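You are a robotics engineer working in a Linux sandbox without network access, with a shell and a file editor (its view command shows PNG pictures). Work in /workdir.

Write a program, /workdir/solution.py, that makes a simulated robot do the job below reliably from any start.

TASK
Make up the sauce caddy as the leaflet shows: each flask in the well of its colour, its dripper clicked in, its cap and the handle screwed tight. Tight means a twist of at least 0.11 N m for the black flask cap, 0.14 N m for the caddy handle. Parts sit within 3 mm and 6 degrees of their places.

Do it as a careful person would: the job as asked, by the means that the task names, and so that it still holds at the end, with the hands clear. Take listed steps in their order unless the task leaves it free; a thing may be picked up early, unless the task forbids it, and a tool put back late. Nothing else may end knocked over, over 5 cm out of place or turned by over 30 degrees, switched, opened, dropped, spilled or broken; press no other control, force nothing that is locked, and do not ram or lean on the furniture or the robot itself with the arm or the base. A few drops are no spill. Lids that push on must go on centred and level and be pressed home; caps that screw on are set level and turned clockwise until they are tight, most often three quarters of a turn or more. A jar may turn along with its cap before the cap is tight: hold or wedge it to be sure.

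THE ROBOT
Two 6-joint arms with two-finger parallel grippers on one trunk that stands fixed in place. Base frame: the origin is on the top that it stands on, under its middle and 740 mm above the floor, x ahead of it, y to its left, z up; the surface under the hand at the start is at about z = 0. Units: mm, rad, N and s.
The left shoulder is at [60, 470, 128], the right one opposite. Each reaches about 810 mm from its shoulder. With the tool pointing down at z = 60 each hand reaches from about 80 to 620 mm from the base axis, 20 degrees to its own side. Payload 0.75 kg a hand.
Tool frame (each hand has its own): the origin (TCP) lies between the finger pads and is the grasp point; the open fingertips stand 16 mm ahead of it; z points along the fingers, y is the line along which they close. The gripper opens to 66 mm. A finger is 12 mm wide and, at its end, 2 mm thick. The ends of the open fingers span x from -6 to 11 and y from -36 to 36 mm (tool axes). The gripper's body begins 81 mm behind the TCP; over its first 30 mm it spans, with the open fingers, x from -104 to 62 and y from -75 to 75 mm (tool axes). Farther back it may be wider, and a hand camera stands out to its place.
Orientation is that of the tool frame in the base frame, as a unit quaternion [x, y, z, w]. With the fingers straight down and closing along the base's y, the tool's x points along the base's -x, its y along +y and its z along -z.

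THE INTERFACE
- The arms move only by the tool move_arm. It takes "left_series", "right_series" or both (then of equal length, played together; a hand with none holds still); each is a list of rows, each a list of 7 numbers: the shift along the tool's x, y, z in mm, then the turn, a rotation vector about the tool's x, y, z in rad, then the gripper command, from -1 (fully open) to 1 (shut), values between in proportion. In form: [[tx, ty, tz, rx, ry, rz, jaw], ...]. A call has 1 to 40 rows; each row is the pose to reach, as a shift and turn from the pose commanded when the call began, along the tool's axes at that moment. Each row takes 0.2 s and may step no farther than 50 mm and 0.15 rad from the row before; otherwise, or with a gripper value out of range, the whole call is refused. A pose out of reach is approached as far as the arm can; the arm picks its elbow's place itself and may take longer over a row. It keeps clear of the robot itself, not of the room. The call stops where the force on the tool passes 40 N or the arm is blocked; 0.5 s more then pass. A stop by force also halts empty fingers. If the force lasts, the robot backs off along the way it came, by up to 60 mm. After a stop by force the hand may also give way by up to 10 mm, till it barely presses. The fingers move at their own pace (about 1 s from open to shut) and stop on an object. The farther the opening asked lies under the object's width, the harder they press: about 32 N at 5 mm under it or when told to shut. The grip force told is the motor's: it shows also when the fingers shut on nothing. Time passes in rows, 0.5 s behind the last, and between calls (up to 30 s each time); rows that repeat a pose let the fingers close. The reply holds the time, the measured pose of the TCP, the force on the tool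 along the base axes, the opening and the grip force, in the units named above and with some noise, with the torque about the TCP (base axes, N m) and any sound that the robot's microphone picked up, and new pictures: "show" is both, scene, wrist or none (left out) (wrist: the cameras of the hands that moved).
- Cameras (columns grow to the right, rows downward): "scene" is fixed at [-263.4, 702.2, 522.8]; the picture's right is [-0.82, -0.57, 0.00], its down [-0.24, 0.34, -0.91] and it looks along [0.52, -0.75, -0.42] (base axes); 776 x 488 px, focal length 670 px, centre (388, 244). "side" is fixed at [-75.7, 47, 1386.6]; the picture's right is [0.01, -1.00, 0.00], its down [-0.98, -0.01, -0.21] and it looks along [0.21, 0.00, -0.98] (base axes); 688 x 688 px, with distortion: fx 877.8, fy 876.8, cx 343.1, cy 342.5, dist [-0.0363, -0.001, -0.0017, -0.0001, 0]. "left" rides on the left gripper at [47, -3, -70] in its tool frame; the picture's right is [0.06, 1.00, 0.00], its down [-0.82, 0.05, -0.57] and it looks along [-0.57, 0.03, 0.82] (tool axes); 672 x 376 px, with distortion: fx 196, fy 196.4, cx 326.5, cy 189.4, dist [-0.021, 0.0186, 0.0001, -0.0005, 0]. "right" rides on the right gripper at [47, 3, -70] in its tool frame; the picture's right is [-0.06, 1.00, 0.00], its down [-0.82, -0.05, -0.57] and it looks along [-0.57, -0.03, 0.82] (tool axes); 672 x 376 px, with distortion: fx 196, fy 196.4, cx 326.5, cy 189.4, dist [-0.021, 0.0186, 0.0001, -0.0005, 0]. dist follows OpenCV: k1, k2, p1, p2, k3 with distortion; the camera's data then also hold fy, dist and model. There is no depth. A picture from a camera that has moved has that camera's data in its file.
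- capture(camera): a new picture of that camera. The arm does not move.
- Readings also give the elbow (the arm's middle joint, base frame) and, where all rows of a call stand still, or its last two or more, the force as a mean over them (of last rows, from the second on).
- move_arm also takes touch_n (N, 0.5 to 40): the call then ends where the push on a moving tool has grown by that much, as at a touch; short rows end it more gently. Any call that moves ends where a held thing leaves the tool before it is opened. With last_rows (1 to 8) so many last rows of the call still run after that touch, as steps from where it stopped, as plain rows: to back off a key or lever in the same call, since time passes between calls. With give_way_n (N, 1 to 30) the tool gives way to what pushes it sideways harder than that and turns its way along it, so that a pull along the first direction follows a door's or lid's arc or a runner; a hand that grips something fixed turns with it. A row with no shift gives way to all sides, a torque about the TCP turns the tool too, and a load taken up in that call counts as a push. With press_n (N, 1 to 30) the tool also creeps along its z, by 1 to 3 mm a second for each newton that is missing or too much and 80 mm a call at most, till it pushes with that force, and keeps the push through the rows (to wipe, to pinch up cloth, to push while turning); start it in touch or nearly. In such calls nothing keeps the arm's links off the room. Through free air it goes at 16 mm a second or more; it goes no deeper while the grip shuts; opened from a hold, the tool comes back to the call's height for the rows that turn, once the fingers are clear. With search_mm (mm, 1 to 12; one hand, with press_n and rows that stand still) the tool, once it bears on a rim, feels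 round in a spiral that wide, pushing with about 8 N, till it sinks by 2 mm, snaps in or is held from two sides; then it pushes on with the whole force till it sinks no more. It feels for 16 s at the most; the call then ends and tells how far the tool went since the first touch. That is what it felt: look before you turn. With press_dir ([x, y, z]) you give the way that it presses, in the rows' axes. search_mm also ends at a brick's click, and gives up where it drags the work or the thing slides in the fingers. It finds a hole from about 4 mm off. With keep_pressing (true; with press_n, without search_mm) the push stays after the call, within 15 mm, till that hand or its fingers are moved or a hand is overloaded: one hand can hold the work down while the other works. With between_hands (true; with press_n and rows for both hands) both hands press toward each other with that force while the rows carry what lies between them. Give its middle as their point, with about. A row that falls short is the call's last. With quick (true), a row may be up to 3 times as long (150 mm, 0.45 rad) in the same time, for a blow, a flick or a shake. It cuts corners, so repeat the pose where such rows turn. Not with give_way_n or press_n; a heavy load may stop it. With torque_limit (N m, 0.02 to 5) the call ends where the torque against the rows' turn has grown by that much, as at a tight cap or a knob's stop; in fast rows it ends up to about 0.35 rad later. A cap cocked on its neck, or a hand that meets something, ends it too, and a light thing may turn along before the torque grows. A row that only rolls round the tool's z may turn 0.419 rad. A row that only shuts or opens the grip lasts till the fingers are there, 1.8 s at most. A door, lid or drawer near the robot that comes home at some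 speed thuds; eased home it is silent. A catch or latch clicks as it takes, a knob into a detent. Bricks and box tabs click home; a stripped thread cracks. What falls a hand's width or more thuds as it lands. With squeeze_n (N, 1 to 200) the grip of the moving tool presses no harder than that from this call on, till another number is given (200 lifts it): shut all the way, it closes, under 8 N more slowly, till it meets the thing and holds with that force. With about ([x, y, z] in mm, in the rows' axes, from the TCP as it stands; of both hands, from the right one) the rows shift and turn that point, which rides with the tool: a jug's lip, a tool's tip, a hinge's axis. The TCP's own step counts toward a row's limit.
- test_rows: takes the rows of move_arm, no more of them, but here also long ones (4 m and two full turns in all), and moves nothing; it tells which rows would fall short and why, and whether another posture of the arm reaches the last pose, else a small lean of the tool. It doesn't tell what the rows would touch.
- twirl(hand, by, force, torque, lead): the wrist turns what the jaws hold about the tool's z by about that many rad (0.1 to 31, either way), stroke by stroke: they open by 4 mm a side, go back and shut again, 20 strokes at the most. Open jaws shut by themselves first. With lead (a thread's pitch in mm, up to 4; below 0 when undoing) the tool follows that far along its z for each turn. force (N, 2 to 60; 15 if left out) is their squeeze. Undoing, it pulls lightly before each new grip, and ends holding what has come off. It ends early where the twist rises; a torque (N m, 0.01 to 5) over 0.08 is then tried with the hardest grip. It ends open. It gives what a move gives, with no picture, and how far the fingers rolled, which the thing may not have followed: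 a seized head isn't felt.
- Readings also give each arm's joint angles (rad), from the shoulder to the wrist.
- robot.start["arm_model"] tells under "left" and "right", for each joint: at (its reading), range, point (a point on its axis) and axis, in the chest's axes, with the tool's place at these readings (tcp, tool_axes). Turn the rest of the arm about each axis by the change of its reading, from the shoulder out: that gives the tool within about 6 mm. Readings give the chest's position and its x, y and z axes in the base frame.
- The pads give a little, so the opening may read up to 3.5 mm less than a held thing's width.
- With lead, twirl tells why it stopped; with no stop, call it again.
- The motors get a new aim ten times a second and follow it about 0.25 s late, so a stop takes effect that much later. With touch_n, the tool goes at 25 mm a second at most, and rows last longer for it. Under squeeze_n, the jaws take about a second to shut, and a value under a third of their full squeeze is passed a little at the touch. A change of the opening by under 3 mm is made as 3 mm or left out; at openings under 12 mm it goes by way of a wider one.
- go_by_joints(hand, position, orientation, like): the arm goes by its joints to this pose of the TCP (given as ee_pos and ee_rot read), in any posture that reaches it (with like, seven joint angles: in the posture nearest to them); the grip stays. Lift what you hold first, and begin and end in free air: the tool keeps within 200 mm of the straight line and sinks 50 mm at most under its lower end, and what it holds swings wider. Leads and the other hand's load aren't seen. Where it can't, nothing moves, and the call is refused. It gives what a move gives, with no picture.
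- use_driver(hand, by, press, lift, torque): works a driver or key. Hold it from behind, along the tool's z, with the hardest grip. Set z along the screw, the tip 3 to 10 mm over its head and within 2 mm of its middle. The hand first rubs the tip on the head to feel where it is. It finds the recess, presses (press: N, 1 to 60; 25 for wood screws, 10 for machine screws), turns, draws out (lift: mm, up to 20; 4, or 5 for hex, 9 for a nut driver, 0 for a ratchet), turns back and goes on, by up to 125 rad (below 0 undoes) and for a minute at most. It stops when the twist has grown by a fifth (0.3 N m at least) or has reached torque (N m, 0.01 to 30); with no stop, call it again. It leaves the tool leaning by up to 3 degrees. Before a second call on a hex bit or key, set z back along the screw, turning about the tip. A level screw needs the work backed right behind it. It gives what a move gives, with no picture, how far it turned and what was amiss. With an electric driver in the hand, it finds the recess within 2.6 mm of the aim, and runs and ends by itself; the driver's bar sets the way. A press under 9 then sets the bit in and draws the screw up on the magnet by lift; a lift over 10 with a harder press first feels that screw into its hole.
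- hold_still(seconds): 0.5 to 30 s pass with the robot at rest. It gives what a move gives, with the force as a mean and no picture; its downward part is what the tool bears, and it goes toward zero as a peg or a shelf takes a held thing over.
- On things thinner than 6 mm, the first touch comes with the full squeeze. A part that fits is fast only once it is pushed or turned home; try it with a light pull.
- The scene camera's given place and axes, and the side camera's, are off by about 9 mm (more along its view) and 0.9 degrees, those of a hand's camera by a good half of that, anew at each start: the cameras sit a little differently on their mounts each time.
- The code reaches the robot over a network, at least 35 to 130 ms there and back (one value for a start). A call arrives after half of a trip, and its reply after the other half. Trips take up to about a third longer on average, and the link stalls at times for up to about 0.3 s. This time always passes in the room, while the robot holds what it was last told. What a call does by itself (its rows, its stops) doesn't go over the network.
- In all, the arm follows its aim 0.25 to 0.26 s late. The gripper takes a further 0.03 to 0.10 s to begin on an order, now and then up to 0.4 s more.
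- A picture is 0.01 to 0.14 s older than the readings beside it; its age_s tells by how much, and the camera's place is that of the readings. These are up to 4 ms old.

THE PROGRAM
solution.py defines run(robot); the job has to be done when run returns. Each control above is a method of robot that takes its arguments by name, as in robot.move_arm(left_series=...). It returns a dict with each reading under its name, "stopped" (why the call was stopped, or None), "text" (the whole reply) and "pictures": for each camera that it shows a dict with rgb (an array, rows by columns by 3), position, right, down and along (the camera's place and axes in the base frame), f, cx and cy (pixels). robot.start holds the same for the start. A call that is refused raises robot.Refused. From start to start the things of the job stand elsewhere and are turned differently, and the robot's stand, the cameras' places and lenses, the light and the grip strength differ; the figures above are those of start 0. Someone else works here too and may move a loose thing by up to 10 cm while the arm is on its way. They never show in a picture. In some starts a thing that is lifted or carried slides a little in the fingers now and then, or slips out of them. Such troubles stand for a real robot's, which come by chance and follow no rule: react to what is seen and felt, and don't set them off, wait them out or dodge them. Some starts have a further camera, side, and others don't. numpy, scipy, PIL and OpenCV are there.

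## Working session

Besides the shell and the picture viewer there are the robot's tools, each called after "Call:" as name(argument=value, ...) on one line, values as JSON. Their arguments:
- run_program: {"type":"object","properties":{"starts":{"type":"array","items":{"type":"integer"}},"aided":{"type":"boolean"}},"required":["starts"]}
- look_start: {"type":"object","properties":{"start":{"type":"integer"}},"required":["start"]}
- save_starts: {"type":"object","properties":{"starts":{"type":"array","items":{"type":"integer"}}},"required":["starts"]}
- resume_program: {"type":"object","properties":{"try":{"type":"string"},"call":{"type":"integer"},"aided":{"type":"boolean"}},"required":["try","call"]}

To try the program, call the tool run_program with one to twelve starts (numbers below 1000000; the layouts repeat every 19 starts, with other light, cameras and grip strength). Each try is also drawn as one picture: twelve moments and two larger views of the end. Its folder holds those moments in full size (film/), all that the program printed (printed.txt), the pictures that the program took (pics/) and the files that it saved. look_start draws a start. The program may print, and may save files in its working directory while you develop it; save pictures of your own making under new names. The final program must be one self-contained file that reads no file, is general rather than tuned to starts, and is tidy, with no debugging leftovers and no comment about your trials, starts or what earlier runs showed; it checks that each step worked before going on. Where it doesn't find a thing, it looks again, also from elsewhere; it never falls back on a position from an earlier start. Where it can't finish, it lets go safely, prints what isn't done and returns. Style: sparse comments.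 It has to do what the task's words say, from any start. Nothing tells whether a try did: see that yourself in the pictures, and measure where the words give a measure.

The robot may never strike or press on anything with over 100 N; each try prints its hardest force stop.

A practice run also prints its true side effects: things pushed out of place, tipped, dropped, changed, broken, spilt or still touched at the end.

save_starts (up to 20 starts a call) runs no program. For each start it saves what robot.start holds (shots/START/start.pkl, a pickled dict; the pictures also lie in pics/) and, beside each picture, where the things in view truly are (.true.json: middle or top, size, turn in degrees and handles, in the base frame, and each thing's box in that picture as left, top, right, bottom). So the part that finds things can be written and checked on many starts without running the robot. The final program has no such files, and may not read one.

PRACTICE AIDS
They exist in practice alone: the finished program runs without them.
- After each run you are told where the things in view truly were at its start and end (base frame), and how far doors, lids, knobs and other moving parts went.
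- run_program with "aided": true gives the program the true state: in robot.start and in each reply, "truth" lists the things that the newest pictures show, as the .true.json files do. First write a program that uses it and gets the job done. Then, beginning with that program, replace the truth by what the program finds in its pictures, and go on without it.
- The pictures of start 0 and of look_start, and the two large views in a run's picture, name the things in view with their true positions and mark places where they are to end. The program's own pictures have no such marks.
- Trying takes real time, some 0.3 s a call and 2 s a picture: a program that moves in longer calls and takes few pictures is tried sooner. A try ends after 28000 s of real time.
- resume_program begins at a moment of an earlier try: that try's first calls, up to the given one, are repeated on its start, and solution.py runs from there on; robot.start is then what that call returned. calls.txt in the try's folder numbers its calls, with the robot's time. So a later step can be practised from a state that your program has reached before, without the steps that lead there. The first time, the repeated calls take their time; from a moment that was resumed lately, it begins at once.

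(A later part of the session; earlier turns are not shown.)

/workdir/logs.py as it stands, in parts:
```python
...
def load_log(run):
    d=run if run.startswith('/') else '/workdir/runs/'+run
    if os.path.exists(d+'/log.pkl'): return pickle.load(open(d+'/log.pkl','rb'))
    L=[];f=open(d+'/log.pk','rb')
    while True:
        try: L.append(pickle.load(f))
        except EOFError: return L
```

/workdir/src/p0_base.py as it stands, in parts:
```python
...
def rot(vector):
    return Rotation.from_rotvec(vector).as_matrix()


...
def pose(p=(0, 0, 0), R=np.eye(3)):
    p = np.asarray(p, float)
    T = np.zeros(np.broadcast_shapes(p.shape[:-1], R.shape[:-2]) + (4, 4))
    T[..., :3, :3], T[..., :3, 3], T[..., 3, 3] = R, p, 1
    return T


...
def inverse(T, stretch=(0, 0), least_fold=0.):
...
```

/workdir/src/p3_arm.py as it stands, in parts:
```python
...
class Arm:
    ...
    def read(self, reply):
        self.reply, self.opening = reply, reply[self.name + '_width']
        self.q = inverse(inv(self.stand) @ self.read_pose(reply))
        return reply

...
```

Call:
run_program(starts=[38,42,46,49,44,39], aided=true)

```text
start 38: the program ran to its end; ended at 1668 s after 1047 calls; force stops 0; side effects: none; picture: runs/024_start38/film.png
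truly, at the start (base frame, mm): sauce caddy middle [281.0, 52.0, 20.0], turned -85.0 degrees; red sauce flask middle [241.0, 180.0, 62.0], turned 144.0 degrees; yellow sauce flask middle [357.0, 323.0, 62.0], turned -52.0 degrees; green sauce flask middle [122.0, 262.0, 62.0], turned -52.0 degrees; brown sauce flask middle [172.0, 355.0, 62.0], turned -129.0 degrees; white dripper middle [295.0, -119.0, 34.0], turned -92.0 degrees; black flask cap middle [139.0, -217.0, 16.0], turned 78.0 degrees; white dripper middle [294.0, -161.0, 34.0], turned -92.0 degrees; black flask cap middle [470.0, -184.0, 16.0], turned 75.0 degrees; white dripper middle [293.0, -203.0, 34.0], turned -92.0 degrees; black flask cap middle [382.0, -307.0, 16.0], turned 177.0 degrees; white dripper middle [292.0, -245.0, 34.0], turned -92.0 degrees; black flask cap middle [218.0, -293.0, 16.0], turned -160.0 degrees; caddy handle middle [140.0, -72.0, 10.0], turned 1.0 degrees; dripper holder middle [293.0, -203.0, 15.0], turned -92.0 degrees; leaflet middle [598.0, 141.0, 133.0], turned -86.0 degrees
truly, at the end (base frame, mm): sauce caddy middle [281.0, 51.0, 20.0], turned -85.0 degrees; red sauce flask middle [315.0, 91.0, 70.0], turned 93.0 degrees; yellow sauce flask middle [321.0, 17.0, 70.0], turned -85.0 degrees; green sauce flask middle [241.0, 85.0, 70.0], turned -88.0 degrees; brown sauce flask middle [247.0, 11.0, 70.0], turned -88.0 degrees; white dripper middle [315.0, 91.0, 136.0], turned -85.0 degrees; black flask cap middle [321.0, 17.0, 135.0], turned 74.0 degrees; white dripper middle [241.0, 85.0, 136.0], turned -74.0 degrees; black flask cap middle [241.0, 85.0, 135.0], turned 122.0 degrees; white dripper middle [247.0, 11.0, 136.0], turned -74.0 degrees; black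 flask cap middle [315.0, 91.0, 135.0], turned 62.0 degrees; white dripper middle [321.0, 17.0, 136.0], turned -72.0 degrees; black flask cap middle [247.0, 11.0, 135.0], turned -141.0 degrees; caddy handle middle [465.0, -138.0, 10.0], turned 142.0 degrees; dripper holder middle [292.0, -204.0, 15.0], turned -91.0 degrees
889 the handle was not where it had been
915 the handle was not where it had been
941 the handle was not where it had been
967 the handle was not where it had been
993 the handle was not where it had been
1019 the handle was not where it had been
1045 the handle was not where it had been
missing ['handle']
cpu 52 calls 1047

start 42: the program ran to its end; ended at 1660 s after 1067 calls; force stops 0; side effects: none; picture: runs/024_start42/film.png
truly, at the start (base frame, mm): sauce caddy middle [292.0, 14.0, 20.0], turned -85.0 degrees; red sauce flask middle [149.0, 93.0, 62.0], turned 70.0 degrees; yellow sauce flask middle [314.0, 299.0, 62.0], turned 70.0 degrees; green sauce flask middle [304.0, 205.0, 62.0], turned 20.0 degrees; brown sauce flask middle [101.0, 273.0, 62.0], turned -109.0 degrees; white dripper middle [286.0, -112.0, 34.0], turned -86.0 degrees; black flask cap middle [146.0, -97.0, 16.0], turned -178.0 degrees; white dripper middle [289.0, -154.0, 34.0], turned -86.0 degrees; black flask cap middle [136.0, -343.0, 16.0], turned -32.0 degrees; white dripper middle [292.0, -196.0, 34.0], turned -86.0 degrees; black flask cap middle [450.0, -382.0, 16.0], turned -43.0 degrees; white dripper middle [295.0, -238.0, 34.0], turned -86.0 degrees; black flask cap middle [64.0, -267.0, 16.0], turned 110.0 degrees; caddy handle middle [379.0, -238.0, 10.0], turned 179.0 degrees; leaflet middle [500.0, 109.0, 133.0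], turned -86.0 degrees; dripper holder middle [292.0, -196.0, 15.0], turned -86.0 degrees
truly, at the end (base frame, mm): sauce caddy middle [293.0, 12.0, 20.0], turned -85.0 degrees; red sauce flask middle [327.0, 52.0, 70.0], turned 93.0 degrees; yellow sauce flask middle [333.0, -22.0, 70.0], turned 92.0 degrees; green sauce flask middle [253.0, 45.0, 70.0], turned 2.0 degrees; brown sauce flask middle [259.0, -28.0, 70.0], turned -87.0 degrees; white dripper middle [253.0, 45.0, 136.0], turned -87.0 degrees; black flask cap middle [327.0, 52.0, 135.0], turned -162.0 degrees; white dripper middle [327.0, 52.0, 136.0], turned -73.0 degrees; black flask cap middle [333.0, -22.0, 135.0], turned -23.0 degrees; white dripper middle [259.0, -28.0, 136.0], turned -73.0 degrees; black flask cap middle [253.0, 45.0, 135.0], turned 7.0 degrees; white dripper middle [333.0, -22.0, 136.0], turned -73.0 degrees; black flask cap middle [259.0, -28.0, 135.0], turned 85.0 degrees; caddy handle middle [293.0, 12.0, 115.0], turned 80.0 degrees; dripper holder middle [291.0, -198.0, 15.0], turned -86.0 degrees
157 the red flask does not go into its place
missing []
cpu 54 calls 1067

start 46: the program ran to its end; ended at 1359 s after 843 calls; force stops 0; side effects: none; picture: runs/024_start46/film.png
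truly, at the start (base frame, mm): sauce caddy middle [314.0, -30.0, 20.0], turned -10.0 degrees; red sauce flask middle [233.0, 200.0, 62.0], turned 143.0 degrees; yellow sauce flask middle [283.0, 313.0, 62.0], turned -144.0 degrees; green sauce flask middle [252.0, 97.0, 62.0], turned 74.0 degrees; brown sauce flask middle [77.0, 139.0, 62.0], turned -108.0 degrees; white dripper middle [270.0, -171.0, 34.0], turned -90.0 degrees; black flask cap middle [189.0, -342.0, 16.0], turned -147.0 degrees; white dripper middle [270.0, -213.0, 34.0], turned -90.0 degrees; black flask cap middle [382.0, -246.0, 16.0], turned 13.0 degrees; white dripper middle [270.0, -255.0, 34.0], turned -90.0 degrees; black flask cap middle [187.0, -203.0, 16.0], turned 155.0 degrees; white dripper middle [270.0, -297.0, 34.0], turned -90.0 degrees; black flask cap middle [223.0, -417.0, 16.0], turned -155.0 degrees; caddy handle middle [13.0, -150.0, 10.0], turned -116.0 degrees; dripper holder middle [270.0, -255.0, 15.0], turned -90.0 degrees
truly, at the end (base frame, mm): sauce caddy middle [314.0, -32.0, 20.0], turned -10.0 degrees; red sauce flask middle [284.0, 11.0, 70.0], turned 78.0 degrees; yellow sauce flask middle [357.0, -1.0, 70.0], turned 168.0 degrees; green sauce flask middle [271.0, -62.0, 70.0], turned 79.0 degrees; brown sauce flask middle [344.0, -74.0, 70.0], turned -102.0 degrees; white dripper middle [357.0, -1.0, 136.0], turned -86.0 degrees; black flask cap middle [344.0, -74.0, 135.0], turned -129.0 degrees; white dripper middle [271.0, -62.0, 136.0], turned -86.0 degrees; black flask cap middle [357.0, -1.0, 135.0], turned 35.0 degrees; white dripper middle [344.0, -74.0, 136.0], turned -87.0 degrees; black flask cap middle [284.0, 11.0, 135.0], turned 146.0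 degrees; white dripper middle [284.0, 11.0, 136.0], turned -73.0 degrees; black flask cap middle [271.0, -62.0, 135.0], turned -115.0 degrees; caddy handle middle [314.0, -32.0, 115.0], turned 114.0 degrees; dripper holder middle [269.0, -256.0, 15.0], turned -90.0 degrees
missing []
cpu 46 calls 843

start 49: the program ran to its end; ended at 1257 s after 746 calls; force stops 0; side effects: none; picture: runs/024_start49/film.png
truly, at the start (base frame, mm): sauce caddy middle [204.0, 17.0, 20.0], turned 0.0 degrees; red sauce flask middle [240.0, 367.0, 62.0], turned 157.0 degrees; yellow sauce flask middle [387.0, 142.0, 62.0], turned 110.0 degrees; green sauce flask middle [469.0, 242.0, 62.0], turned 136.0 degrees; brown sauce flask middle [252.0, 229.0, 62.0], turned -157.0 degrees; white dripper middle [314.0, -106.0, 34.0], turned -92.0 degrees; black flask cap middle [436.0, -224.0, 16.0], turned -69.0 degrees; white dripper middle [313.0, -148.0, 34.0], turned -92.0 degrees; black flask cap middle [134.0, -338.0, 16.0], turned 42.0 degrees; white dripper middle [312.0, -190.0, 34.0], turned -92.0 degrees; black flask cap middle [308.0, -401.0, 16.0], turned 0.0 degrees; white dripper middle [311.0, -232.0, 34.0], turned -92.0 degrees; black flask cap middle [352.0, -33.0, 16.0], turned -138.0 degrees; caddy handle middle [162.0, -204.0, 10.0], turned 174.0 degrees; dripper holder middle [312.0, -190.0, 15.0], turned -92.0 degrees; leaflet middle [596.0, -49.0, 133.0], turned -93.0 degrees
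truly, at the end (base frame, mm): sauce caddy middle [204.0, 16.0, 20.0], turned 0.0 degrees; red sauce flask middle [168.0, 54.0, 70.0], turned 88.0 degrees; yellow sauce flask middle [241.0, 53.0, 70.0], turned 87.0 degrees; green sauce flask middle [167.0, -20.0, 70.0], turned 177.0 degrees; brown sauce flask middle [241.0, -21.0, 70.0], turned -93.0 degrees; white dripper middle [241.0, 53.0, 136.0], turned -79.0 degrees; black flask cap middle [167.0, -20.0, 135.0], turned -82.0 degrees; white dripper middle [168.0, 54.0, 136.0], turned -48.0 degrees; black flask cap middle [241.0, -21.0, 135.0], turned 48.0 degrees; white dripper middle [167.0, -20.0, 136.0], turned -62.0 degrees; black flask cap middle [168.0, 54.0, 135.0], turned 54.0 degrees; white dripper middle [241.0, -21.0, 136.0], turned -63.0 degrees; black flask cap middle [241.0, 53.0, 135.0], turned -125.0 degrees; caddy handle middle [204.0, 16.0, 115.0], turned -152.0 degrees; dripper holder middle [311.0, -191.0, 15.0], turned -92.0 degrees
586 the right arm was stopped: stopped in row 5 (right hand): the held thing left the tool; the commanded pose is now the measured one
609 the handle slipped out of the hand
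missing []
cpu 42 calls 746

start 44: the program ran to its end; ended at 1791 s after 1174 calls; force stops 0; side effects: none; picture: runs/024_start44/film.png
truly, at the start (base frame, mm): sauce caddy middle [419.0, 85.0, 20.0], turned 100.0 degrees; red sauce flask middle [462.0, 229.0, 62.0], turned 170.0 degrees; yellow sauce flask middle [457.0, 336.0, 62.0], turned -69.0 degrees; green sauce flask middle [216.0, 49.0, 62.0], turned 60.0 degrees; brown sauce flask middle [350.0, 348.0, 62.0], turned 158.0 degrees; white dripper middle [431.0, -47.0, 34.0], turned -89.0 degrees; black flask cap middle [359.0, -225.0, 16.0], turned -173.0 degrees; white dripper middle [432.0, -89.0, 34.0], turned -89.0 degrees; black flask cap middle [197.0, -333.0, 16.0], turned 119.0 degrees; white dripper middle [433.0, -131.0, 34.0], turned -89.0 degrees; black flask cap middle [275.0, -193.0, 16.0], turned 47.0 degrees; white dripper middle [434.0, -173.0, 34.0], turned -89.0 degrees; black flask cap middle [202.0, -200.0, 16.0], turned -39.0 degrees; caddy handle middle [273.0, -287.0, 10.0], turned -76.0 degrees; dripper holder middle [433.0, -131.0, 15.0], turned -89.0 degrees; leaflet middle [656.0, 77.0, 133.0], turned -91.0 degrees
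truly, at the end (base frame, mm): sauce caddy middle [421.0, 83.0, 20.0], turned 100.0 degrees; red sauce flask middle [392.0, 40.0, 70.0], turned -171.0 degrees; yellow sauce flask middle [378.0, 113.0, 70.0], turned -173.0 degrees; green sauce flask middle [463.0, 54.0, 70.0], turned 10.0 degrees; brown sauce flask middle [451.0, 126.0, 70.0], turned 97.0 degrees; white dripper middle [378.0, 113.0, 136.0], turned -36.0 degrees; black flask cap middle [463.0, 54.0, 135.0], turned -21.0 degrees; white dripper middle [451.0, 126.0, 136.0], turned -53.0 degrees; black flask cap middle [378.0, 113.0, 135.0], turned -107.0 degrees; white dripper middle [392.0, 40.0, 136.0], turned -80.0 degrees; black flask cap middle [392.0, 40.0, 135.0], turned 66.0 degrees; white dripper middle [463.0, 54.0, 136.0], turned 176.0 degrees; black flask cap middle [451.0, 126.0, 135.0], turned -4.0 degrees; caddy handle middle [421.0, 83.0, 115.0], turned -124.0 degrees; dripper holder middle [433.0, -132.0, 15.0], turned -88.0 degrees
616 the cap does not go into its place
830 the cap does not go into its place
missing []
cpu 53 calls 1174

start 39: the program ran to its end; ended at 1665 s after 1039 calls; force stops 0; side effects: none; picture: runs/024_start39/film.png
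truly, at the start (base frame, mm): sauce caddy middle [144.0, 61.0, 20.0], turned -173.0 degrees; red sauce flask middle [-27.0, 209.0, 62.0], turned -73.0 degrees; yellow sauce flask middle [214.0, 351.0, 62.0], turned -35.0 degrees; green sauce flask middle [294.0, 88.0, 62.0], turned -175.0 degrees; brown sauce flask middle [259.0, 280.0, 62.0], turned -106.0 degrees; white dripper middle [220.0, -121.0, 34.0], turned -90.0 degrees; black flask cap middle [24.0, 104.0, 16.0], turned -41.0 degrees; white dripper middle [220.0, -163.0, 34.0], turned -90.0 degrees; black flask cap middle [-35.0, -198.0, 16.0], turned 108.0 degrees; white dripper middle [220.0, -205.0, 34.0], turned -90.0 degrees; black flask cap middle [294.0, -227.0, 16.0], turned 136.0 degrees; white dripper middle [220.0, -247.0, 34.0], turned -90.0 degrees; black flask cap middle [94.0, -93.0, 16.0], turned -34.0 degrees; caddy handle middle [301.0, -59.0, 10.0], turned -60.0 degrees; dripper holder middle [220.0, -205.0, 15.0], turned -90.0 degrees; leaflet middle [517.0, -15.0, 133.0], turned -89.0 degrees
truly, at the end (base frame, mm): sauce caddy middle [144.0, 58.0, 20.0], turned -173.0 degrees; red sauce flask middle [185.0, 27.0, 70.0], turned -83.0 degrees; yellow sauce flask middle [112.0, 17.0, 70.0], turned -84.0 degrees; green sauce flask middle [176.0, 99.0, 70.0], turned -175.0 degrees; brown sauce flask middle [103.0, 90.0, 70.0], turned -85.0 degrees; white dripper middle [103.0, 90.0, 136.0], turned -54.0 degrees; black flask cap middle [103.0, 90.0, 135.0], turned -73.0 degrees; white dripper middle [112.0, 17.0, 136.0], turned -129.0 degrees; black flask cap middle [185.0, 27.0, 135.0], turned 85.0 degrees; white dripper middle [185.0, 27.0, 136.0], turned -68.0 degrees; black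 flask cap middle [112.0, 17.0, 135.0], turned 113.0 degrees; white dripper middle [176.0, 99.0, 136.0], turned -71.0 degrees; black flask cap middle [176.0, 99.0, 135.0], turned -74.0 degrees; caddy handle middle [144.0, 58.0, 115.0], turned -172.0 degrees; dripper holder middle [220.0, -207.0, 15.0], turned -90.0 degrees
667 the cap does not go into its place
missing []
cpu 54 calls 1039
```

```bash
cd /workdir; ls runs/024_start38; grep -v '      look\|   find\| trim ' runs/024_start38/say.txt | awk '$1>780' | cut -c1-200 | head -90
```

```text
calls.txt
ck
film
film.png
log.pk
pics
printed.txt
say.txt
solution.py
786 1257s mate handle 3 [-0.83  1.25  3.41] [ 2.75 -3.31  0.49] [-3.3  5.4  4. ]
787 1258s mate handle 3 [-0.83  1.25  3.41] [ 3.98 -4.9   0.49] [0.1 0.3 7.9]
796 1270s mate handle 4 [-0.96  1.74  2.35] [-0.23 -4.8   0.15] [-0.3  1.9  5.1]
797 1271s mate handle 4 [-0.96  1.74  2.35] [ 1.32 -7.3  -0.54] [-2.1  4.6  6.4]
806 1282s mate handle 5 [1.96 0.88 2.67] [ 3.78 -6.28  1.  ] [-1.3  2.9  5.9]
815 1293s mate handle 6 [ 0.58 -1.68  3.29] [0.21 0.06 0.43] [0.1 0.6 5.5]
816 1294s mate handle 6 [ 0.58 -1.68  3.29] [ 1.02 -1.5   0.03] [-3.5  4.5  5.8]
825 1306s mate handle 7 [-0.67  2.01  3.04] [ 0.99 -5.15 -0.87] [-2.8  4.8  2.1]
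826 1308s mate handle 7 [-0.67  2.01  3.04] [ 1.38 -7.93 -1.4 ] [-2.6  5.3  3.8]
833 1316s mate handle 8 [1.77 0.36 3.33] [ 3.5  -2.53 -1.57] [-1.4  1.5  3. ]
834 1318s mate handle 8 [1.77 0.36 3.33] [ 3.87 -3.55 -1.78] [-1.3  1.2  6.3]
843 1329s mate handle 9 [-2.33  0.54  3.77] [-1.01 -4.09 -1.34] [-1.   3.3  3.9]
844 1330s mate handle 9 [-2.33  0.54  3.77] [ 0.06 -6.53 -2.14] [-2.3  4.3  4. ]
852 1340s mate handle 10 [ 0.71 -1.3   2.62] [ 0.83 -0.56 -2.63] [-1.4  0.9  1.7]
853 1342s mate handle 10 [ 0.71 -1.3   2.62] [ 1.6  -2.39 -3.05] [-3.3  5.2  3.4]
859 1350s mate handle 11 [0.51 2.15 4.12] [ 1.18  1.74 -3.36] [-3.3  6.  -0.1]
860 1351s mate handle 11 [0.51 2.15 4.12] [ 1.55  0.01 -3.97] [-3.4  5.   3.3]
862 1354s !! None heard: thud
864 1356s confirm handle [ 0.08 -0.21 -1.23] 3.316
864 1356s strokes handle left 0.0 34
889 1393s TROUBLE screw_handle the handle was not where it had been < screw_handle:1543 screw:1403 need:1189
889 1393s strokes handle left 0.0 34
915 1438s TROUBLE screw_handle the handle was not where it had been < screw_handle:1543 screw:1403 need:1189
915 1438s OK tidy_up
915 1438s strokes handle left 0.0 34
941 1482s TROUBLE screw_handle the handle was not where it had been < screw_handle:1543 screw:1403 need:1189
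941 1482s strokes handle left 0.0 34
967 1527s TROUBLE screw_handle the handle was not where it had been < screw_handle:1543 screw:1403 need:1189
967 1527s OK tidy_up
967 1527s strokes handle left 0.0 34
993 1572s TROUBLE screw_handle the handle was not where it had been < screw_handle:1543 screw:1403 need:1189
993 1572s strokes handle left 0.0 34
1019 1617s TROUBLE screw_handle the handle was not where it had been < screw_handle:1543 screw:1403 need:1189
1019 1617s strokes handle left 0.0 34
1045 1662s TROUBLE screw_handle the handle was not where it had been < screw_handle:1543 screw:1403 need:1189
1045 1662s OK tidy_up
1046 1663s OK park
1047 1668s OK park
```

View /workdir/runs/024_start42/film.png

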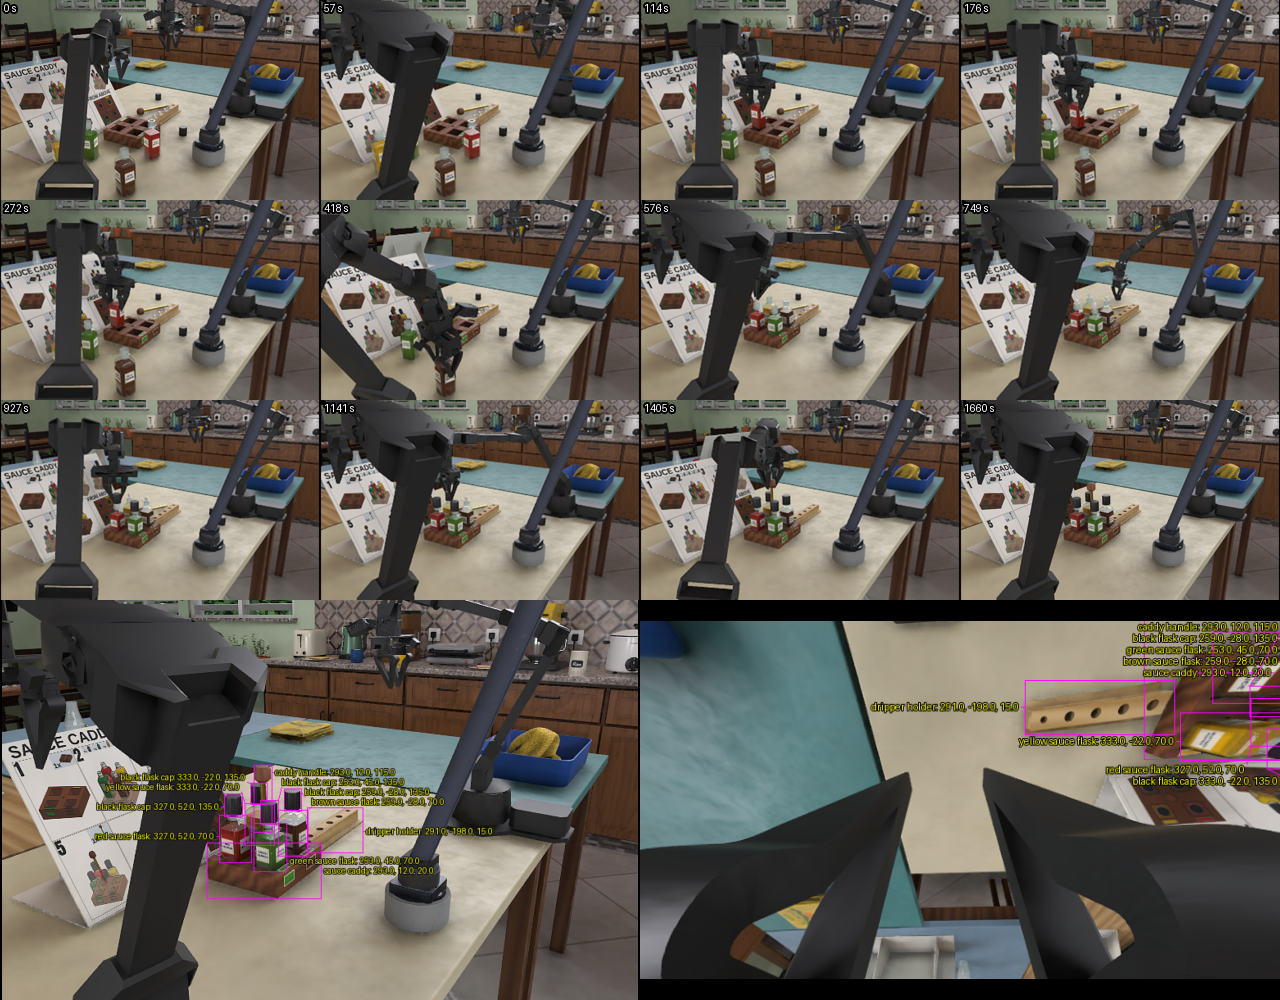

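```bash
cd /workdir && for s in 38 42 46 49 44 39; do echo "== $s"; awk '$3=="mate"{k=$4; if($4!="cap"&&$4!="dripper"&&$4!="handle"){a=$6}else{a=$5}; last=k" "a} $3=="confirm"||$3=="TROUBLE"{printf "%s%s; ", last, ($3=="TROUBLE"?" T":""); last=""} END{print ""}' runs/024_start$s/say.txt; done; grep -v '   find' runs/024_start38/say.txt | awk '$1>735 && $1<790' | cut -c1-230
```

```text
== 38
brown 0; yellow 4; red 2; green 4; dripper 0; dripper 0; dripper 1; dripper 0; cap 2; cap 0; cap 2; cap 1; handle 11;  T;  T;  T;  T;  T;  T;  T; 
== 42
red 11 T; red 9; yellow 2; brown 3; green 2; dripper 0; dripper 0; dripper 1; dripper 0; cap 0; cap 2; cap 1; cap 0; handle 8; 
== 46
brown 1; green 1; yellow 2; red 2; dripper 0; dripper 2; dripper 0; dripper 1; cap 0; cap 1; cap 1; cap 1; handle 0; 
== 49
yellow 0; brown 1; red 2; green 0; dripper 0; dripper 0; dripper 0; dripper 0; cap 0; cap 0; cap 0; cap 0;  T;  T; handle 0; 
== 44
green 0; yellow 0; red 0; brown 0; dripper 1; dripper 0; dripper 3; dripper 0; cap 2; cap 2; cap 11 T; cap 4; cap 11 T; cap 1; handle 0; 
== 39
brown 0; yellow 0; red 0; green 2; dripper 0; dripper 0; dripper 8; dripper 0; cap 3; cap 2; cap 11 T; cap 1; cap 0; handle 0; 
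737 1190s       look 1.00 cap n11 1.00 su0 [ 0.1 -0.2  0.1]
737 1190s       look 0.68 handle n196 0.68 su5 [ 0.2  0.5 -0.4]
739 1193s       look 0.70 handle n231 0.70 su2 [ 0.1  0.4 -0.3]
743 1198s       look 0.77 caddy n112 0.67 su0 [-0.1  0.2  0. ] | red fl n40 0.87 su1 [-0.1 -0.2 -0. ] | yellow n35 0.77 su0 [-0.1 -0.1 -0. ] | green  n45 0.80 su2 [ 0.3  0.1 -0.1] | brown  n15 0.57 su0 [-0.  -0.1 -0.1] | cap n11 0
743 1198s       look 0.78 handle n235 0.78 su1 [ 0.6 -0.7 -1. ]
744 1198s       look 0.73 handle n162 0.73 su6 [-1.  -0.1  0.7]
747 1208s       look 0.88 caddy n232 0.83 su1 [-0.7  0.1 -0.3] | red fl n71 0.90 su1 [-0.1 -0.1 -0. ] | yellow n40 0.97 su6 [ 0.4 -0.1  0.3] | green  n44 0.96 su1 [ 0.1 -0.  -0.2] | brown  n58 0.81 su2 [-0.3 -0.1  0.2] | cap n70 0
747 1208s       look 0.67 handle n164 0.67 su5 [0.3 0.  0.4]
749 1210s       look 0.87 caddy n226 0.83 su2 [ 0.1 -0.4 -0.1] | red fl n71 0.90 su1 [-0.  -0.1 -0. ] | yellow n40 0.91 su1 [ 0.2 -0.1  0.2] | green  n44 0.96 su1 [ 0.2  0.  -0.1] | brown  n59 0.82 su0 [-0.1 -0.   0.1] | cap n70 0
749 1210s       look 0.68 handle n162 0.68 su1 [ 0.1 -0.   0.2]
750 1212s         trim left [-0.38  0.28 -3.39] [-0.54 -0.2  -0.37] [ 0.    7.15  0.   -0.56 -0.51 -0.02] [ 0.35 -5.59 10.18 -2.07 -8.09  1.73]
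751 1213s         trim left [0.55 0.19 0.  ] [-1.01  0.29 -0.1 ] [ 0.    0.    0.    1.6  -0.26  0.1 ] [ 0.32 -0.04  0.4  -2.52  1.69  0.15]
752 1214s         trim left [ 1.01 -0.3   0.  ] [-0.73  0.55 -0.71] [ 0.    0.    0.    2.1  -2.06  0.19] [-0.57  0.79  1.04 -0.31  1.13 -0.63]
753 1215s         trim left [ 0.72 -0.55  0.  ] [-1.04  0.61 -1.29] [ 0.    0.    0.    1.06 -2.31  0.14] [ 0.85  4.1  -2.1  -2.91  3.89  0.63]
754 1216s         trim left [ 1.05 -0.61  0.  ] [-0.11  0.69  0.29] [ 0.    0.    0.    1.78 -2.89  0.2 ] [-0.21  0.33 -1.58  0.92  3.27 -0.32]
755 1218s         trim left [ 0.11 -0.68  0.  ] [-0.11  0.48  0.7 ] [ 0.    0.    0.   -0.64 -1.83  0.03] [-0.2   0.88 -3.72  0.64  4.66 -0.33]
756 1220s         trim left [ 0.1  -0.48 -8.53] [ 1.62 -3.48  5.95] [ 0.   17.97  0.   -0.37 -5.94  0.19] [ -0.16 -11.42  -1.55  -0.38  -6.27  -2.85]
756 1220s mate handle 0 [-0.1   0.48  2.53] [ 1.61 -3.49 -0.1 ] [-2.   3.   4.5]
757 1221s         trim left [-0.  -0.  -3.5] [ 2.45 -5.73  9.67] [ 0.    7.35  0.    0.   -2.01  0.07] [ -0.28 -19.49  -0.93  -1.16 -11.32  -2.95]
757 1221s mate handle 0 [-0.1   0.48  2.53] [ 2.42 -5.74  0.08] [-2.1  3.9  6.7]
759 1222s       look 0.84 caddy n222 0.79 su1 [-0.3  0.2  0. ] | red fl n73 0.94 su0 [-0.  -0.1 -0. ] | yellow n45 0.87 su2 [ 0.2 -0.2  0.1] | green  n32 0.91 su0 [ 0. -0. -0.] | brown  n60 0.80 su1 [-0.2 -0.   0.1] | cap n73 0.84
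759 1222s       look 0.77 SLACK 1.5 handle n163 0.77 su1 [3.2 2.7 1.4]
761 1225s         trim left [-1.41  0.01 -0.  ] [-0.52  1.11  0.51] [ 0.    0.    0.   -3.48  1.93 -0.24] [-0.42 -6.29  8.18  0.73 -2.92  2.6 ]
762 1226s         trim left [ 0.51 -1.13 -0.  ] [-0.76  0.1   0.02] [ 0.    0.    0.   -0.25 -3.47  0.14] [ 1.17  0.44 -0.53 -3.29  1.73 -1.8 ]
763 1228s         trim left [ 0.78 -0.11 -0.  ] [ 0.41  0.02 -0.32] [ 0.    0.    0.    1.78 -1.33  0.14] [-0.6  -1.21  2.85  1.85 -2.97 -0.53]
764 1229s         trim left [-0.41 -0.01 -0.  ] [ 0.8  -0.72 -0.69] [ 0.    0.    0.   -1.04  0.52 -0.07] [ 0.63 -0.64  3.44  0.15 -5.98  0.86]
765 1230s         trim left [-0.78  0.71  0.  ] [-1.29  0.62 -0.59] [ 0.    0.    0.   -0.97  2.81 -0.17] [-0.46 -1.12  3.67 -1.75 -0.04 -0.34]
766 1232s         trim left [ 1.28 -0.62 -9.04] [-0.15 -1.53  7.15] [ 0.   19.07  0.    2.32 -8.15  0.48] [  1.29 -10.88  -6.3   -4.23   5.48   3.68]
766 1232s mate handle 1 [-1.28  0.62  3.04] [-0.18 -1.53  1.13] [-3.6  4.9  2.7]
767 1233s         trim left [-0.  -0.  -3.5] [ 3.35 -4.07  9.92] [ 0.    7.38  0.   -0.   -2.02  0.09] [  1.14 -11.53 -14.46   1.2    2.71   3.59]
767 1233s mate handle 1 [-1.28  0.62  3.04] [ 3.32 -4.1   0.45] [-1.4  2.6  6.9]
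769 1235s       look 0.87 caddy n216 0.81 su0 [-0.1 -0.1 -0.1] | red fl n74 0.93 su1 [ 0.  -0.1 -0. ] | yellow n42 0.93 su1 [ 0.1 -0.2  0.1] | green  n28 0.95 su0 [ 0. -0. -0.] | brown  n63 0.83 su1 [-0.1 -0.   0.1] | cap n73 0.89
769 1235s       look 0.67 handle n165 0.67 su3 [-0.1  0.1  0.8]
771 1238s         trim left [2.73 2.45 0.  ] [-1.3   3.42 -0.37] [ 0.    0.    0.   10.03  2.43  0.24] [-0.04 -0.06  0.42  1.43  9.81 -2.  ]
772 1239s         trim left [ 1.25 -3.41  0.  ] [ 0.96 -1.01  0.2 ] [  0.     0.     0.    -1.45 -10.14   0.35] [-0.46  0.73 -1.47  1.65 -2.56 -0.57]
773 1240s         trim left [-0.93  1.02  0.  ] [ 0.62 -1.45  0.31] [ 0.    0.    0.   -0.95  3.78 -0.18] [-0.39 -2.87  3.57  0.11 -7.2  -0.13]
774 1242s         trim left [-0.61  1.45  0.  ] [-0.94  2.49 -0.61] [ 0.    0.    0.    0.42  4.42 -0.16] [ 0.52 -0.39  2.27  0.3   5.36  0.53]
775 1243s         trim left [ 0.92 -2.51  0.  ] [ 1.11 -0.88  0.1 ] [ 0.    0.    0.   -1.07 -7.45  0.26] [-0.41  0.57 -0.95  2.12 -2.9  -0.46]
776 1245s         trim left [-1.09  0.89 -8.08] [ 0.41 -4.29  7.41] [ 0.   17.    0.   -1.51 -0.73 -0.02] [  0.01  -7.82 -11.77  -4.73   2.34  -0.12]
776 1245s mate handle 2 [ 1.13 -1.29  2.08] [ 0.43 -4.7   1.34] [-3.7  5.5  4.3]
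777 1246s         trim left [-0.  -0.  -3.5] [ 2.84 -7.58 10.44] [ 0.    7.37  0.   -0.   -2.03  0.08] [  0.46 -14.29 -11.17  -3.72  -7.83   0.56]
777 1246s mate handle 2 [ 1.13 -1.29  2.08] [ 2.83 -7.99  0.82] [ 1.5 -2.8 10.3]
779 1248s       look 0.86 caddy n230 0.80 su0 [ 0.  -0.3 -0. ] | red fl n76 0.94 su1 [ 0.1 -0.1 -0. ] | yellow n57 0.91 su1 [ 0.2 -0.1  0.1] | green  n24 0.94 su0 [-0.  -0.1 -0. ] | brown  n64 0.81 su0 [-0.1 -0.1  0.1] | cap n76 0
779 1248s       look 0.68 handle n164 0.68 su5 [-0.1  0.2  0.5]
781 1250s         trim left [-2.05  0.27  2.64] [1.51 0.95 0.15] [ 0.   -5.47  0.   -4.7   4.8  -0.38] [-0.47 -2.04  2.37  5.7  -1.52 -3.05]
782 1252s         trim left [-1.52 -0.96 -0.  ] [-0.8   1.74 -0.66] [ 0.    0.    0.   -5.05 -0.31 -0.18] [ 1.24 -2.51  6.34 -1.22 -0.07 -3.01]
783 1253s         trim left [ 0.82 -1.77  0.  ] [-1.29  1.21  0.01] [ 0.    0.    0.   -0.4  -5.48  0.28] [-0.11 -0.26  0.49 -1.37  4.33 -0.38]
784 1254s         trim left [ 1.29 -1.21  0.  ] [ 1.93 -1.95 -0.01] [ 0.    0.    0.    1.53 -4.76  0.31] [-0.75 -1.62  2.77  3.12 -9.79 -0.6 ]
785 1255s         trim left [-1.92  1.97  0.  ] [-1.25  0.72  0.01] [ 0.    0.    0.   -2.05  7.47 -0.44] [-0.34  0.86 -1.59 -1.65  4.81 -0.26]
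786 1257s         trim left [ 1.23 -0.73 -9.41] [ 2.38 -3.8   6.51] [ 0.   19.87  0.    2.03 -8.59  0.53] [ -0.04 -11.44  -3.22   0.78  -6.49  -1.68]
786 1257s mate handle 3 [-0.83  1.25  3.41] [ 2.75 -3.31  0.49] [-3.3  5.4  4. ]
787 1258s         trim left [-0.  -0.  -3.5] [ 3.63 -5.39 10.02] [ 0.    7.38  0.   -0.   -2.03  0.11] [  0.6  -17.09  -5.74   0.79  -8.02   0.58]
787 1258s mate handle 3 [-0.83  1.25  3.41] [ 3.98 -4.9   0.49] [0.1 0.3 7.9]
789 1260s       look 0.85 caddy n208 0.76 su1 [-0.2  0.4 -0. ] | red fl n75 0.90 su1 [ 0.1 -0.1 -0. ] | yellow n42 0.95 su2 [ 0.2 -0.1  0.1] | green  n26 0.92 su1 [ 0.  -0.1 -0. ] | brown  n65 0.85 su0 [-0.1  0.   0.1] | cap n75 0
789 1260s       look 0.60 handle n167 0.60 su8 [-0.3  0.   0.6]
```

```bash
cd /workdir && cat logs.py calls.py; sed -n 745,760p runs/024_start38/calls.txt | cut -c1-250; python - <<'E'
from logs import load_log
L=load_log('024_start38')
print(L[751][2]['text']); print(L[751][1])
E
```

```text
import pickle,os
def load_log(run):
    d=run if run.startswith('/') else '/workdir/runs/'+run
    if os.path.exists(d+'/log.pkl'): return pickle.load(open(d+'/log.pkl','rb'))
    L=[];f=open(d+'/log.pk','rb')
    while True:
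        try: L.append(pickle.load(f))
        except EOFError: return L
import sys,pickle,numpy as np
from logs import load_log
L=load_log(sys.argv[1]);a=int(sys.argv[2]);b=int(sys.argv[3]) if len(sys.argv)>3 else len(L)
for i in range(a,min(b,len(L))):
    n,k,o=L[i]
    if n=='capture': print(i,'capture',k['camera']);continue
    h=k.get('hand') or ('left' if 'left_series' in k else 'right');rows=k.get(h+'_series')
    extra=[l for l in o['text'].split('\n') if not l.startswith(('left_','right_','chest','t:','left joints','right joints'))]
    print(i,n,h,'t',o['t'],(len(rows),np.round(rows[-1],2).tolist()) if rows else '',{a:b for a,b in k.items() if 'series' not in a and a!='hand'} or '','P',o[h+'_ee_pos'],'F',o[h+'_force'],'T',o[h+'_torque'],'w',o[h+'_width'],o[h+'_grasp_force'],o['stopped'] or '',' '.join(extra)[:int(sys.argv[4]) if len(sys.argv)>4 else 100])
745 1204.1 s move_arm
746 1208.4 s move_arm
747 1208.5 s capture
748 1209.9 s move_arm
749 1210.0 s capture
750 1211.5 s move_arm
751 1212.7 s move_arm
752 1213.9 s move_arm
753 1215.1 s move_arm
754 1216.3 s move_arm
755 1217.5 s move_arm
756 1219.5 s move_arm
757 1220.7 s move_arm
758 1222.5 s move_arm
759 1222.6 s capture
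760 1224.0 s move_arm
t: 1212.7
left_ee_pos: [277.4, 48.8, 198.6]
left_ee_rot: [0.566, 0.824, -0.021, -0.001]
left_force: [-2.2, 4.0, -2.6]
left_mean force: [-2.24, 4.35, -1.47]
left_torque: [-0.1, 0.01, -0.01]
left_width: 26.4
left_grasp_force: 32.5
left_joint angles: [1.079, 0.396, 0.0, 1.119, 0.038, 1.609, -0.122]
left_elbow: [140.9, 319.0, 382.0]
right_ee_pos: [268.9, -440.0, 307.7]
right_ee_rot: [0.01, 1.0, -0.012, 0.006]
right_force: [3.7, 2.4, 2.8]
right_mean force: [3.04, 2.08, 3.04]
right_torque: [0.05, -0.03, -0.05]
right_width: 35.5
right_grasp_force: 0.1
right_joint angles: [0.166, -0.456, 0.0, 1.744, -0.026, 1.847, 0.178]
right_elbow: [-18.1, -483.0, 424.1]
left joints allow a turn about the tool's z of: [2.793, -3.142]
chest position: [0.0, 0.0, 127.9]
chest axes: [[1.0, 0.0, 0.0], [0.0, 1.0, 0.0], [0.0, 0.0, 1.0]]
{'left_series': [[0.01816291173247464, 0.5467751292707561, -0.001201214661044503, -0.0027367941652335936, 9.02888212620119e-05, 0.0001096437046734318, 1.0], [0.01816291173247464, 0.5467751292707561, -0.001201214661044503, -0.0027367941652335936, 9.02888212620119e-05, 0.0001096437046734318, 1.0], [0.01816291173247464, 0.5467751292707561, -0.001201214661044503, -0.0027367941652335936, 9.02888212620119e-05, 0.0001096437046734318, 1.0]]}
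```

```bash
cd /workdir && cat > cmd.py <<'E'
"""cmd.py: reconstruct the commanded joints from a log"""
import sys,numpy as np
from logs import load_log
g={};exec(open('/workdir/src/p0_base.py').read(),g)
globals().update({k:g[k] for k in 'pose rot inverse forward gravity inv Rotation apply norm rotvec'.split()})
def series(run,h):
    L=load_log(run);stand=pose((60,470*(1 if h=='left' else -1),128))
    rp=lambda o:inv(stand)@pose(o[h+'_ee_pos'],Rotation.from_quat(o[h+'_ee_rot']).as_matrix())
    C=rp(L[0][2]);out=[]
    for i,(n,k,o) in enumerate(L):
        if h+'_ee_pos' not in o: continue
        rows=k.get(h+'_series');path=[]
        if rows:
            path=[C@pose(r[:3],rot(r[3:6])) for r in rows];C=path[-1]
            if o.get('stopped'): C=rp(o)
        out.append(dict(i=i,n=n,t=o['t'],rows=len(path),path=inverse(np.array(path)) if path else None,c=inverse(C),q=inverse(rp(o)),C=C,T=rp(o),stop=o.get('stopped'),F=o[h+'_force'],w=o[h+'_width']))
    return out
if __name__=='__main__':
    np.set_printoptions(precision=1,suppress=True,linewidth=220)
    S=series(sys.argv[1],sys.argv[2]);a,b=map(int,sys.argv[3:5])
    f=lambda v:' '.join('%6.1f'%x for x in v)
    for p,s in zip(S,S[1:]):
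        if a<=s['i']<=b: print(s['i'],s['n'][:3],'%2d'%s['rows'],'dc',f(1000*(s['c']-p['c'])),'| dq',f(1000*(s['q']-p['q'])),'| q-c',f(1000*(s['q']-s['c'])),(s['stop'] or '')[:20])
E
python cmd.py 024_start38 left 745 780
```

```text
745 mov  0 dc    0.0    0.0    0.0    0.0    0.0    0.0 | dq    0.0    0.0    0.0    0.0    0.0    0.0 | q-c    3.5  -13.3   12.0    6.1  -10.8   -6.1 
746 mov 18 dc -103.7  244.9 -250.6  491.6  630.1  -58.1 | dq -101.1  272.4 -265.7  486.6  645.5  -63.1 | q-c    6.1   14.2   -3.0    1.0    4.6  -11.1 
748 mov  3 dc    6.3   -8.2   14.0    2.6  -15.0   15.7 | dq   -0.6  -11.7   19.1    6.4  -19.6   13.1 | q-c   -0.8   10.6    2.1    4.9    0.0  -13.7 
750 mov  3 dc   -0.3   26.8    0.5   -1.4   -0.7   -0.3 | dq    0.2    1.6   11.6   -3.6  -10.5    0.4 | q-c   -0.3  -14.6   13.2    2.7   -9.8  -13.0 
751 mov  3 dc    0.0   -0.0   -0.0    2.7   -0.3    0.2 | dq    0.3   -0.0    0.4   -0.9    1.4    0.3 | q-c    0.0  -14.6   13.6   -1.0   -8.0  -13.0 
752 mov  3 dc    0.0   -0.0   -0.0    2.1   -2.1    0.2 | dq   -0.6    0.8    1.0    1.8   -0.9   -0.4 | q-c   -0.5  -13.8   14.6   -1.3   -6.9  -13.6 
753 mov  3 dc    0.0   -0.0   -0.0    1.0   -2.3    0.2 | dq    0.9    4.1   -2.1   -1.9    1.6    0.8 | q-c    0.3   -9.7   12.5   -4.2   -3.0  -13.0 
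754 mov  3 dc    0.0   -0.0   -0.0    1.8   -2.9    0.2 | dq   -0.2    0.3   -1.6    2.7    0.4   -0.1 | q-c    0.1   -9.4   11.0   -3.2    0.3  -13.3 
755 mov  3 dc    0.0   -0.0   -0.0   -1.9   -1.8    0.0 | dq   -0.2    0.9   -3.7   -0.0    2.8   -0.3 | q-c   -0.1   -8.5    7.2   -1.3    4.9  -13.7 
756 mov  7 dc   -0.1   17.9   -0.3   -1.0   -5.7    0.1 | dq   -0.2    6.5   -1.6   -0.7  -12.2   -2.7 | q-c   -0.2  -19.8    6.0   -1.0   -1.5  -16.4 
757 mov  3 dc   -0.0    7.3   -0.1    0.1   -1.9    0.0 | dq   -0.1   -0.7    0.6   -0.8   -7.1   -0.0 | q-c   -0.3  -27.9    6.7   -1.9   -6.7  -16.5 
758 mov  6 dc   -1.4  -22.5  -40.1   -3.6   18.4  -12.9 | dq    0.3   -0.1  -28.6   -1.6   18.8   -3.5 | q-c    1.4   -5.5   18.2    0.1   -6.2   -7.1 
760 mov  3 dc   10.6  -47.4   84.0   -7.2  -50.9   14.6 | dq    5.5  -24.7   57.9   -2.8  -36.7    5.2 | q-c   -3.6   17.2   -7.8    4.5    7.9  -16.5 
761 mov  3 dc   -0.0    0.0    0.0   -3.4    7.8   -1.4 | dq   -0.4   -6.3    8.2   -2.7   -1.0    2.4 | q-c   -4.1   11.0    0.3    5.1   -0.8  -12.7 
762 mov  3 dc    0.0   -0.0   -0.0   -0.3   -9.3    0.9 | dq    1.2    0.4   -0.5   -3.5   -1.7   -1.7 | q-c   -2.9   11.4   -0.2    1.9    6.7  -15.2 
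763 mov  3 dc    0.0   -0.0   -0.0    5.3   -1.4    0.6 | dq   -0.6   -1.2    2.8    3.6   -4.3   -0.4 | q-c   -3.5   10.2    2.7    0.2    3.8  -16.2 
764 mov  3 dc   -0.0    0.0    0.0   -3.1    2.1   -0.4 | dq    0.6   -0.6    3.4   -0.9   -5.5    0.8 | q-c   -2.9    9.6    6.1    2.4   -3.8  -15.0 
765 mov  3 dc   -0.0    0.0    0.0   -2.4    7.3   -1.0 | dq   -0.5   -1.1    3.7   -2.7    2.8   -0.5 | q-c   -3.3    8.4    9.8    2.1   -8.3  -14.5 
766 mov  7 dc   -0.2   38.6    0.3    6.6  -14.3    1.5 | dq    1.3    8.2   -6.3   -1.9   -2.7    4.2 | q-c   -1.8  -22.0    3.2   -6.4    3.3  -11.8 
767 mov  3 dc   -0.0    7.2    0.1    0.1   -2.0    0.1 | dq   -0.1    6.7   -8.2    5.4   -4.8    0.0 | q-c   -1.9  -22.5   -5.0   -1.1    0.5  -11.9 
768 mov  6 dc    1.2  -19.1  -52.8    0.7   31.4    2.6 | dq   -0.3   -2.4  -28.0    5.4   24.1   -1.3 | q-c   -3.5   -5.8   19.8    3.6   -6.8  -15.8 
770 mov  3 dc  -11.2  -21.4   52.7   -9.4  -24.0  -13.9 | dq   -4.2   -5.5   36.6  -12.4  -19.7   -1.8 | q-c    3.5   10.0    3.7    0.5   -2.5   -3.6 
771 mov  3 dc   -0.0    0.0    0.0   14.1    8.3    1.5 | dq   -0.0   -0.1    0.4   11.5   12.2   -1.8 | q-c    3.5   10.0    4.1   -2.1    1.4   -6.9 
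772 mov  3 dc    0.0   -0.0   -0.0   -4.5  -16.1    2.1 | dq   -0.5    0.7   -1.5    0.2  -12.7   -0.2 | q-c    3.0   10.7    2.7    2.6    4.8   -9.2 
773 mov  3 dc   -0.0    0.0    0.0   -1.9    9.8   -1.1 | dq   -0.4   -2.9    3.6   -0.8   -3.4   -0.3 | q-c    2.6    7.9    6.3    3.7   -8.4   -8.5 
774 mov  3 dc   -0.0    0.0    0.0    1.3    4.4   -1.0 | dq    0.5   -0.4    2.3    0.7    9.8    0.4 | q-c    3.2    7.5    8.5    3.1   -3.0   -7.1 
775 mov  3 dc    0.0   -0.0   -0.0   -2.0  -13.4    1.6 | dq   -0.4    0.6   -1.0    1.1  -10.4   -0.2 | q-c    2.7    8.0    7.6    6.2    0.1   -8.9 
776 mov  7 dc   -0.4   36.7    0.1   -1.1   -0.7   -0.4 | dq    0.0    9.2  -11.8   -6.2    1.6   -0.1 | q-c    3.1  -19.5   -4.3    1.1    2.4   -8.6 
777 mov  3 dc   -0.1    7.3    0.0    0.1   -2.0    0.4 | dq    0.4    0.9    0.6    1.0  -12.2    0.8 | q-c    3.6  -25.8   -3.7    2.0   -7.8   -8.3 
778 mov  6 dc    2.9  -23.2  -47.8   -4.3   19.4    2.3 | dq   -0.5   -0.1  -30.3   -4.5   25.8    0.9 | q-c    0.3   -2.7   13.8    1.9   -1.4   -9.7 
780 mov  3 dc   10.9  -23.3   56.3    9.2  -17.4   -6.0 | dq   10.6   -5.3   38.3    0.5  -12.1   -1.0 | q-c   -0.0   15.3   -4.3   -6.8    3.8   -4.7 
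```

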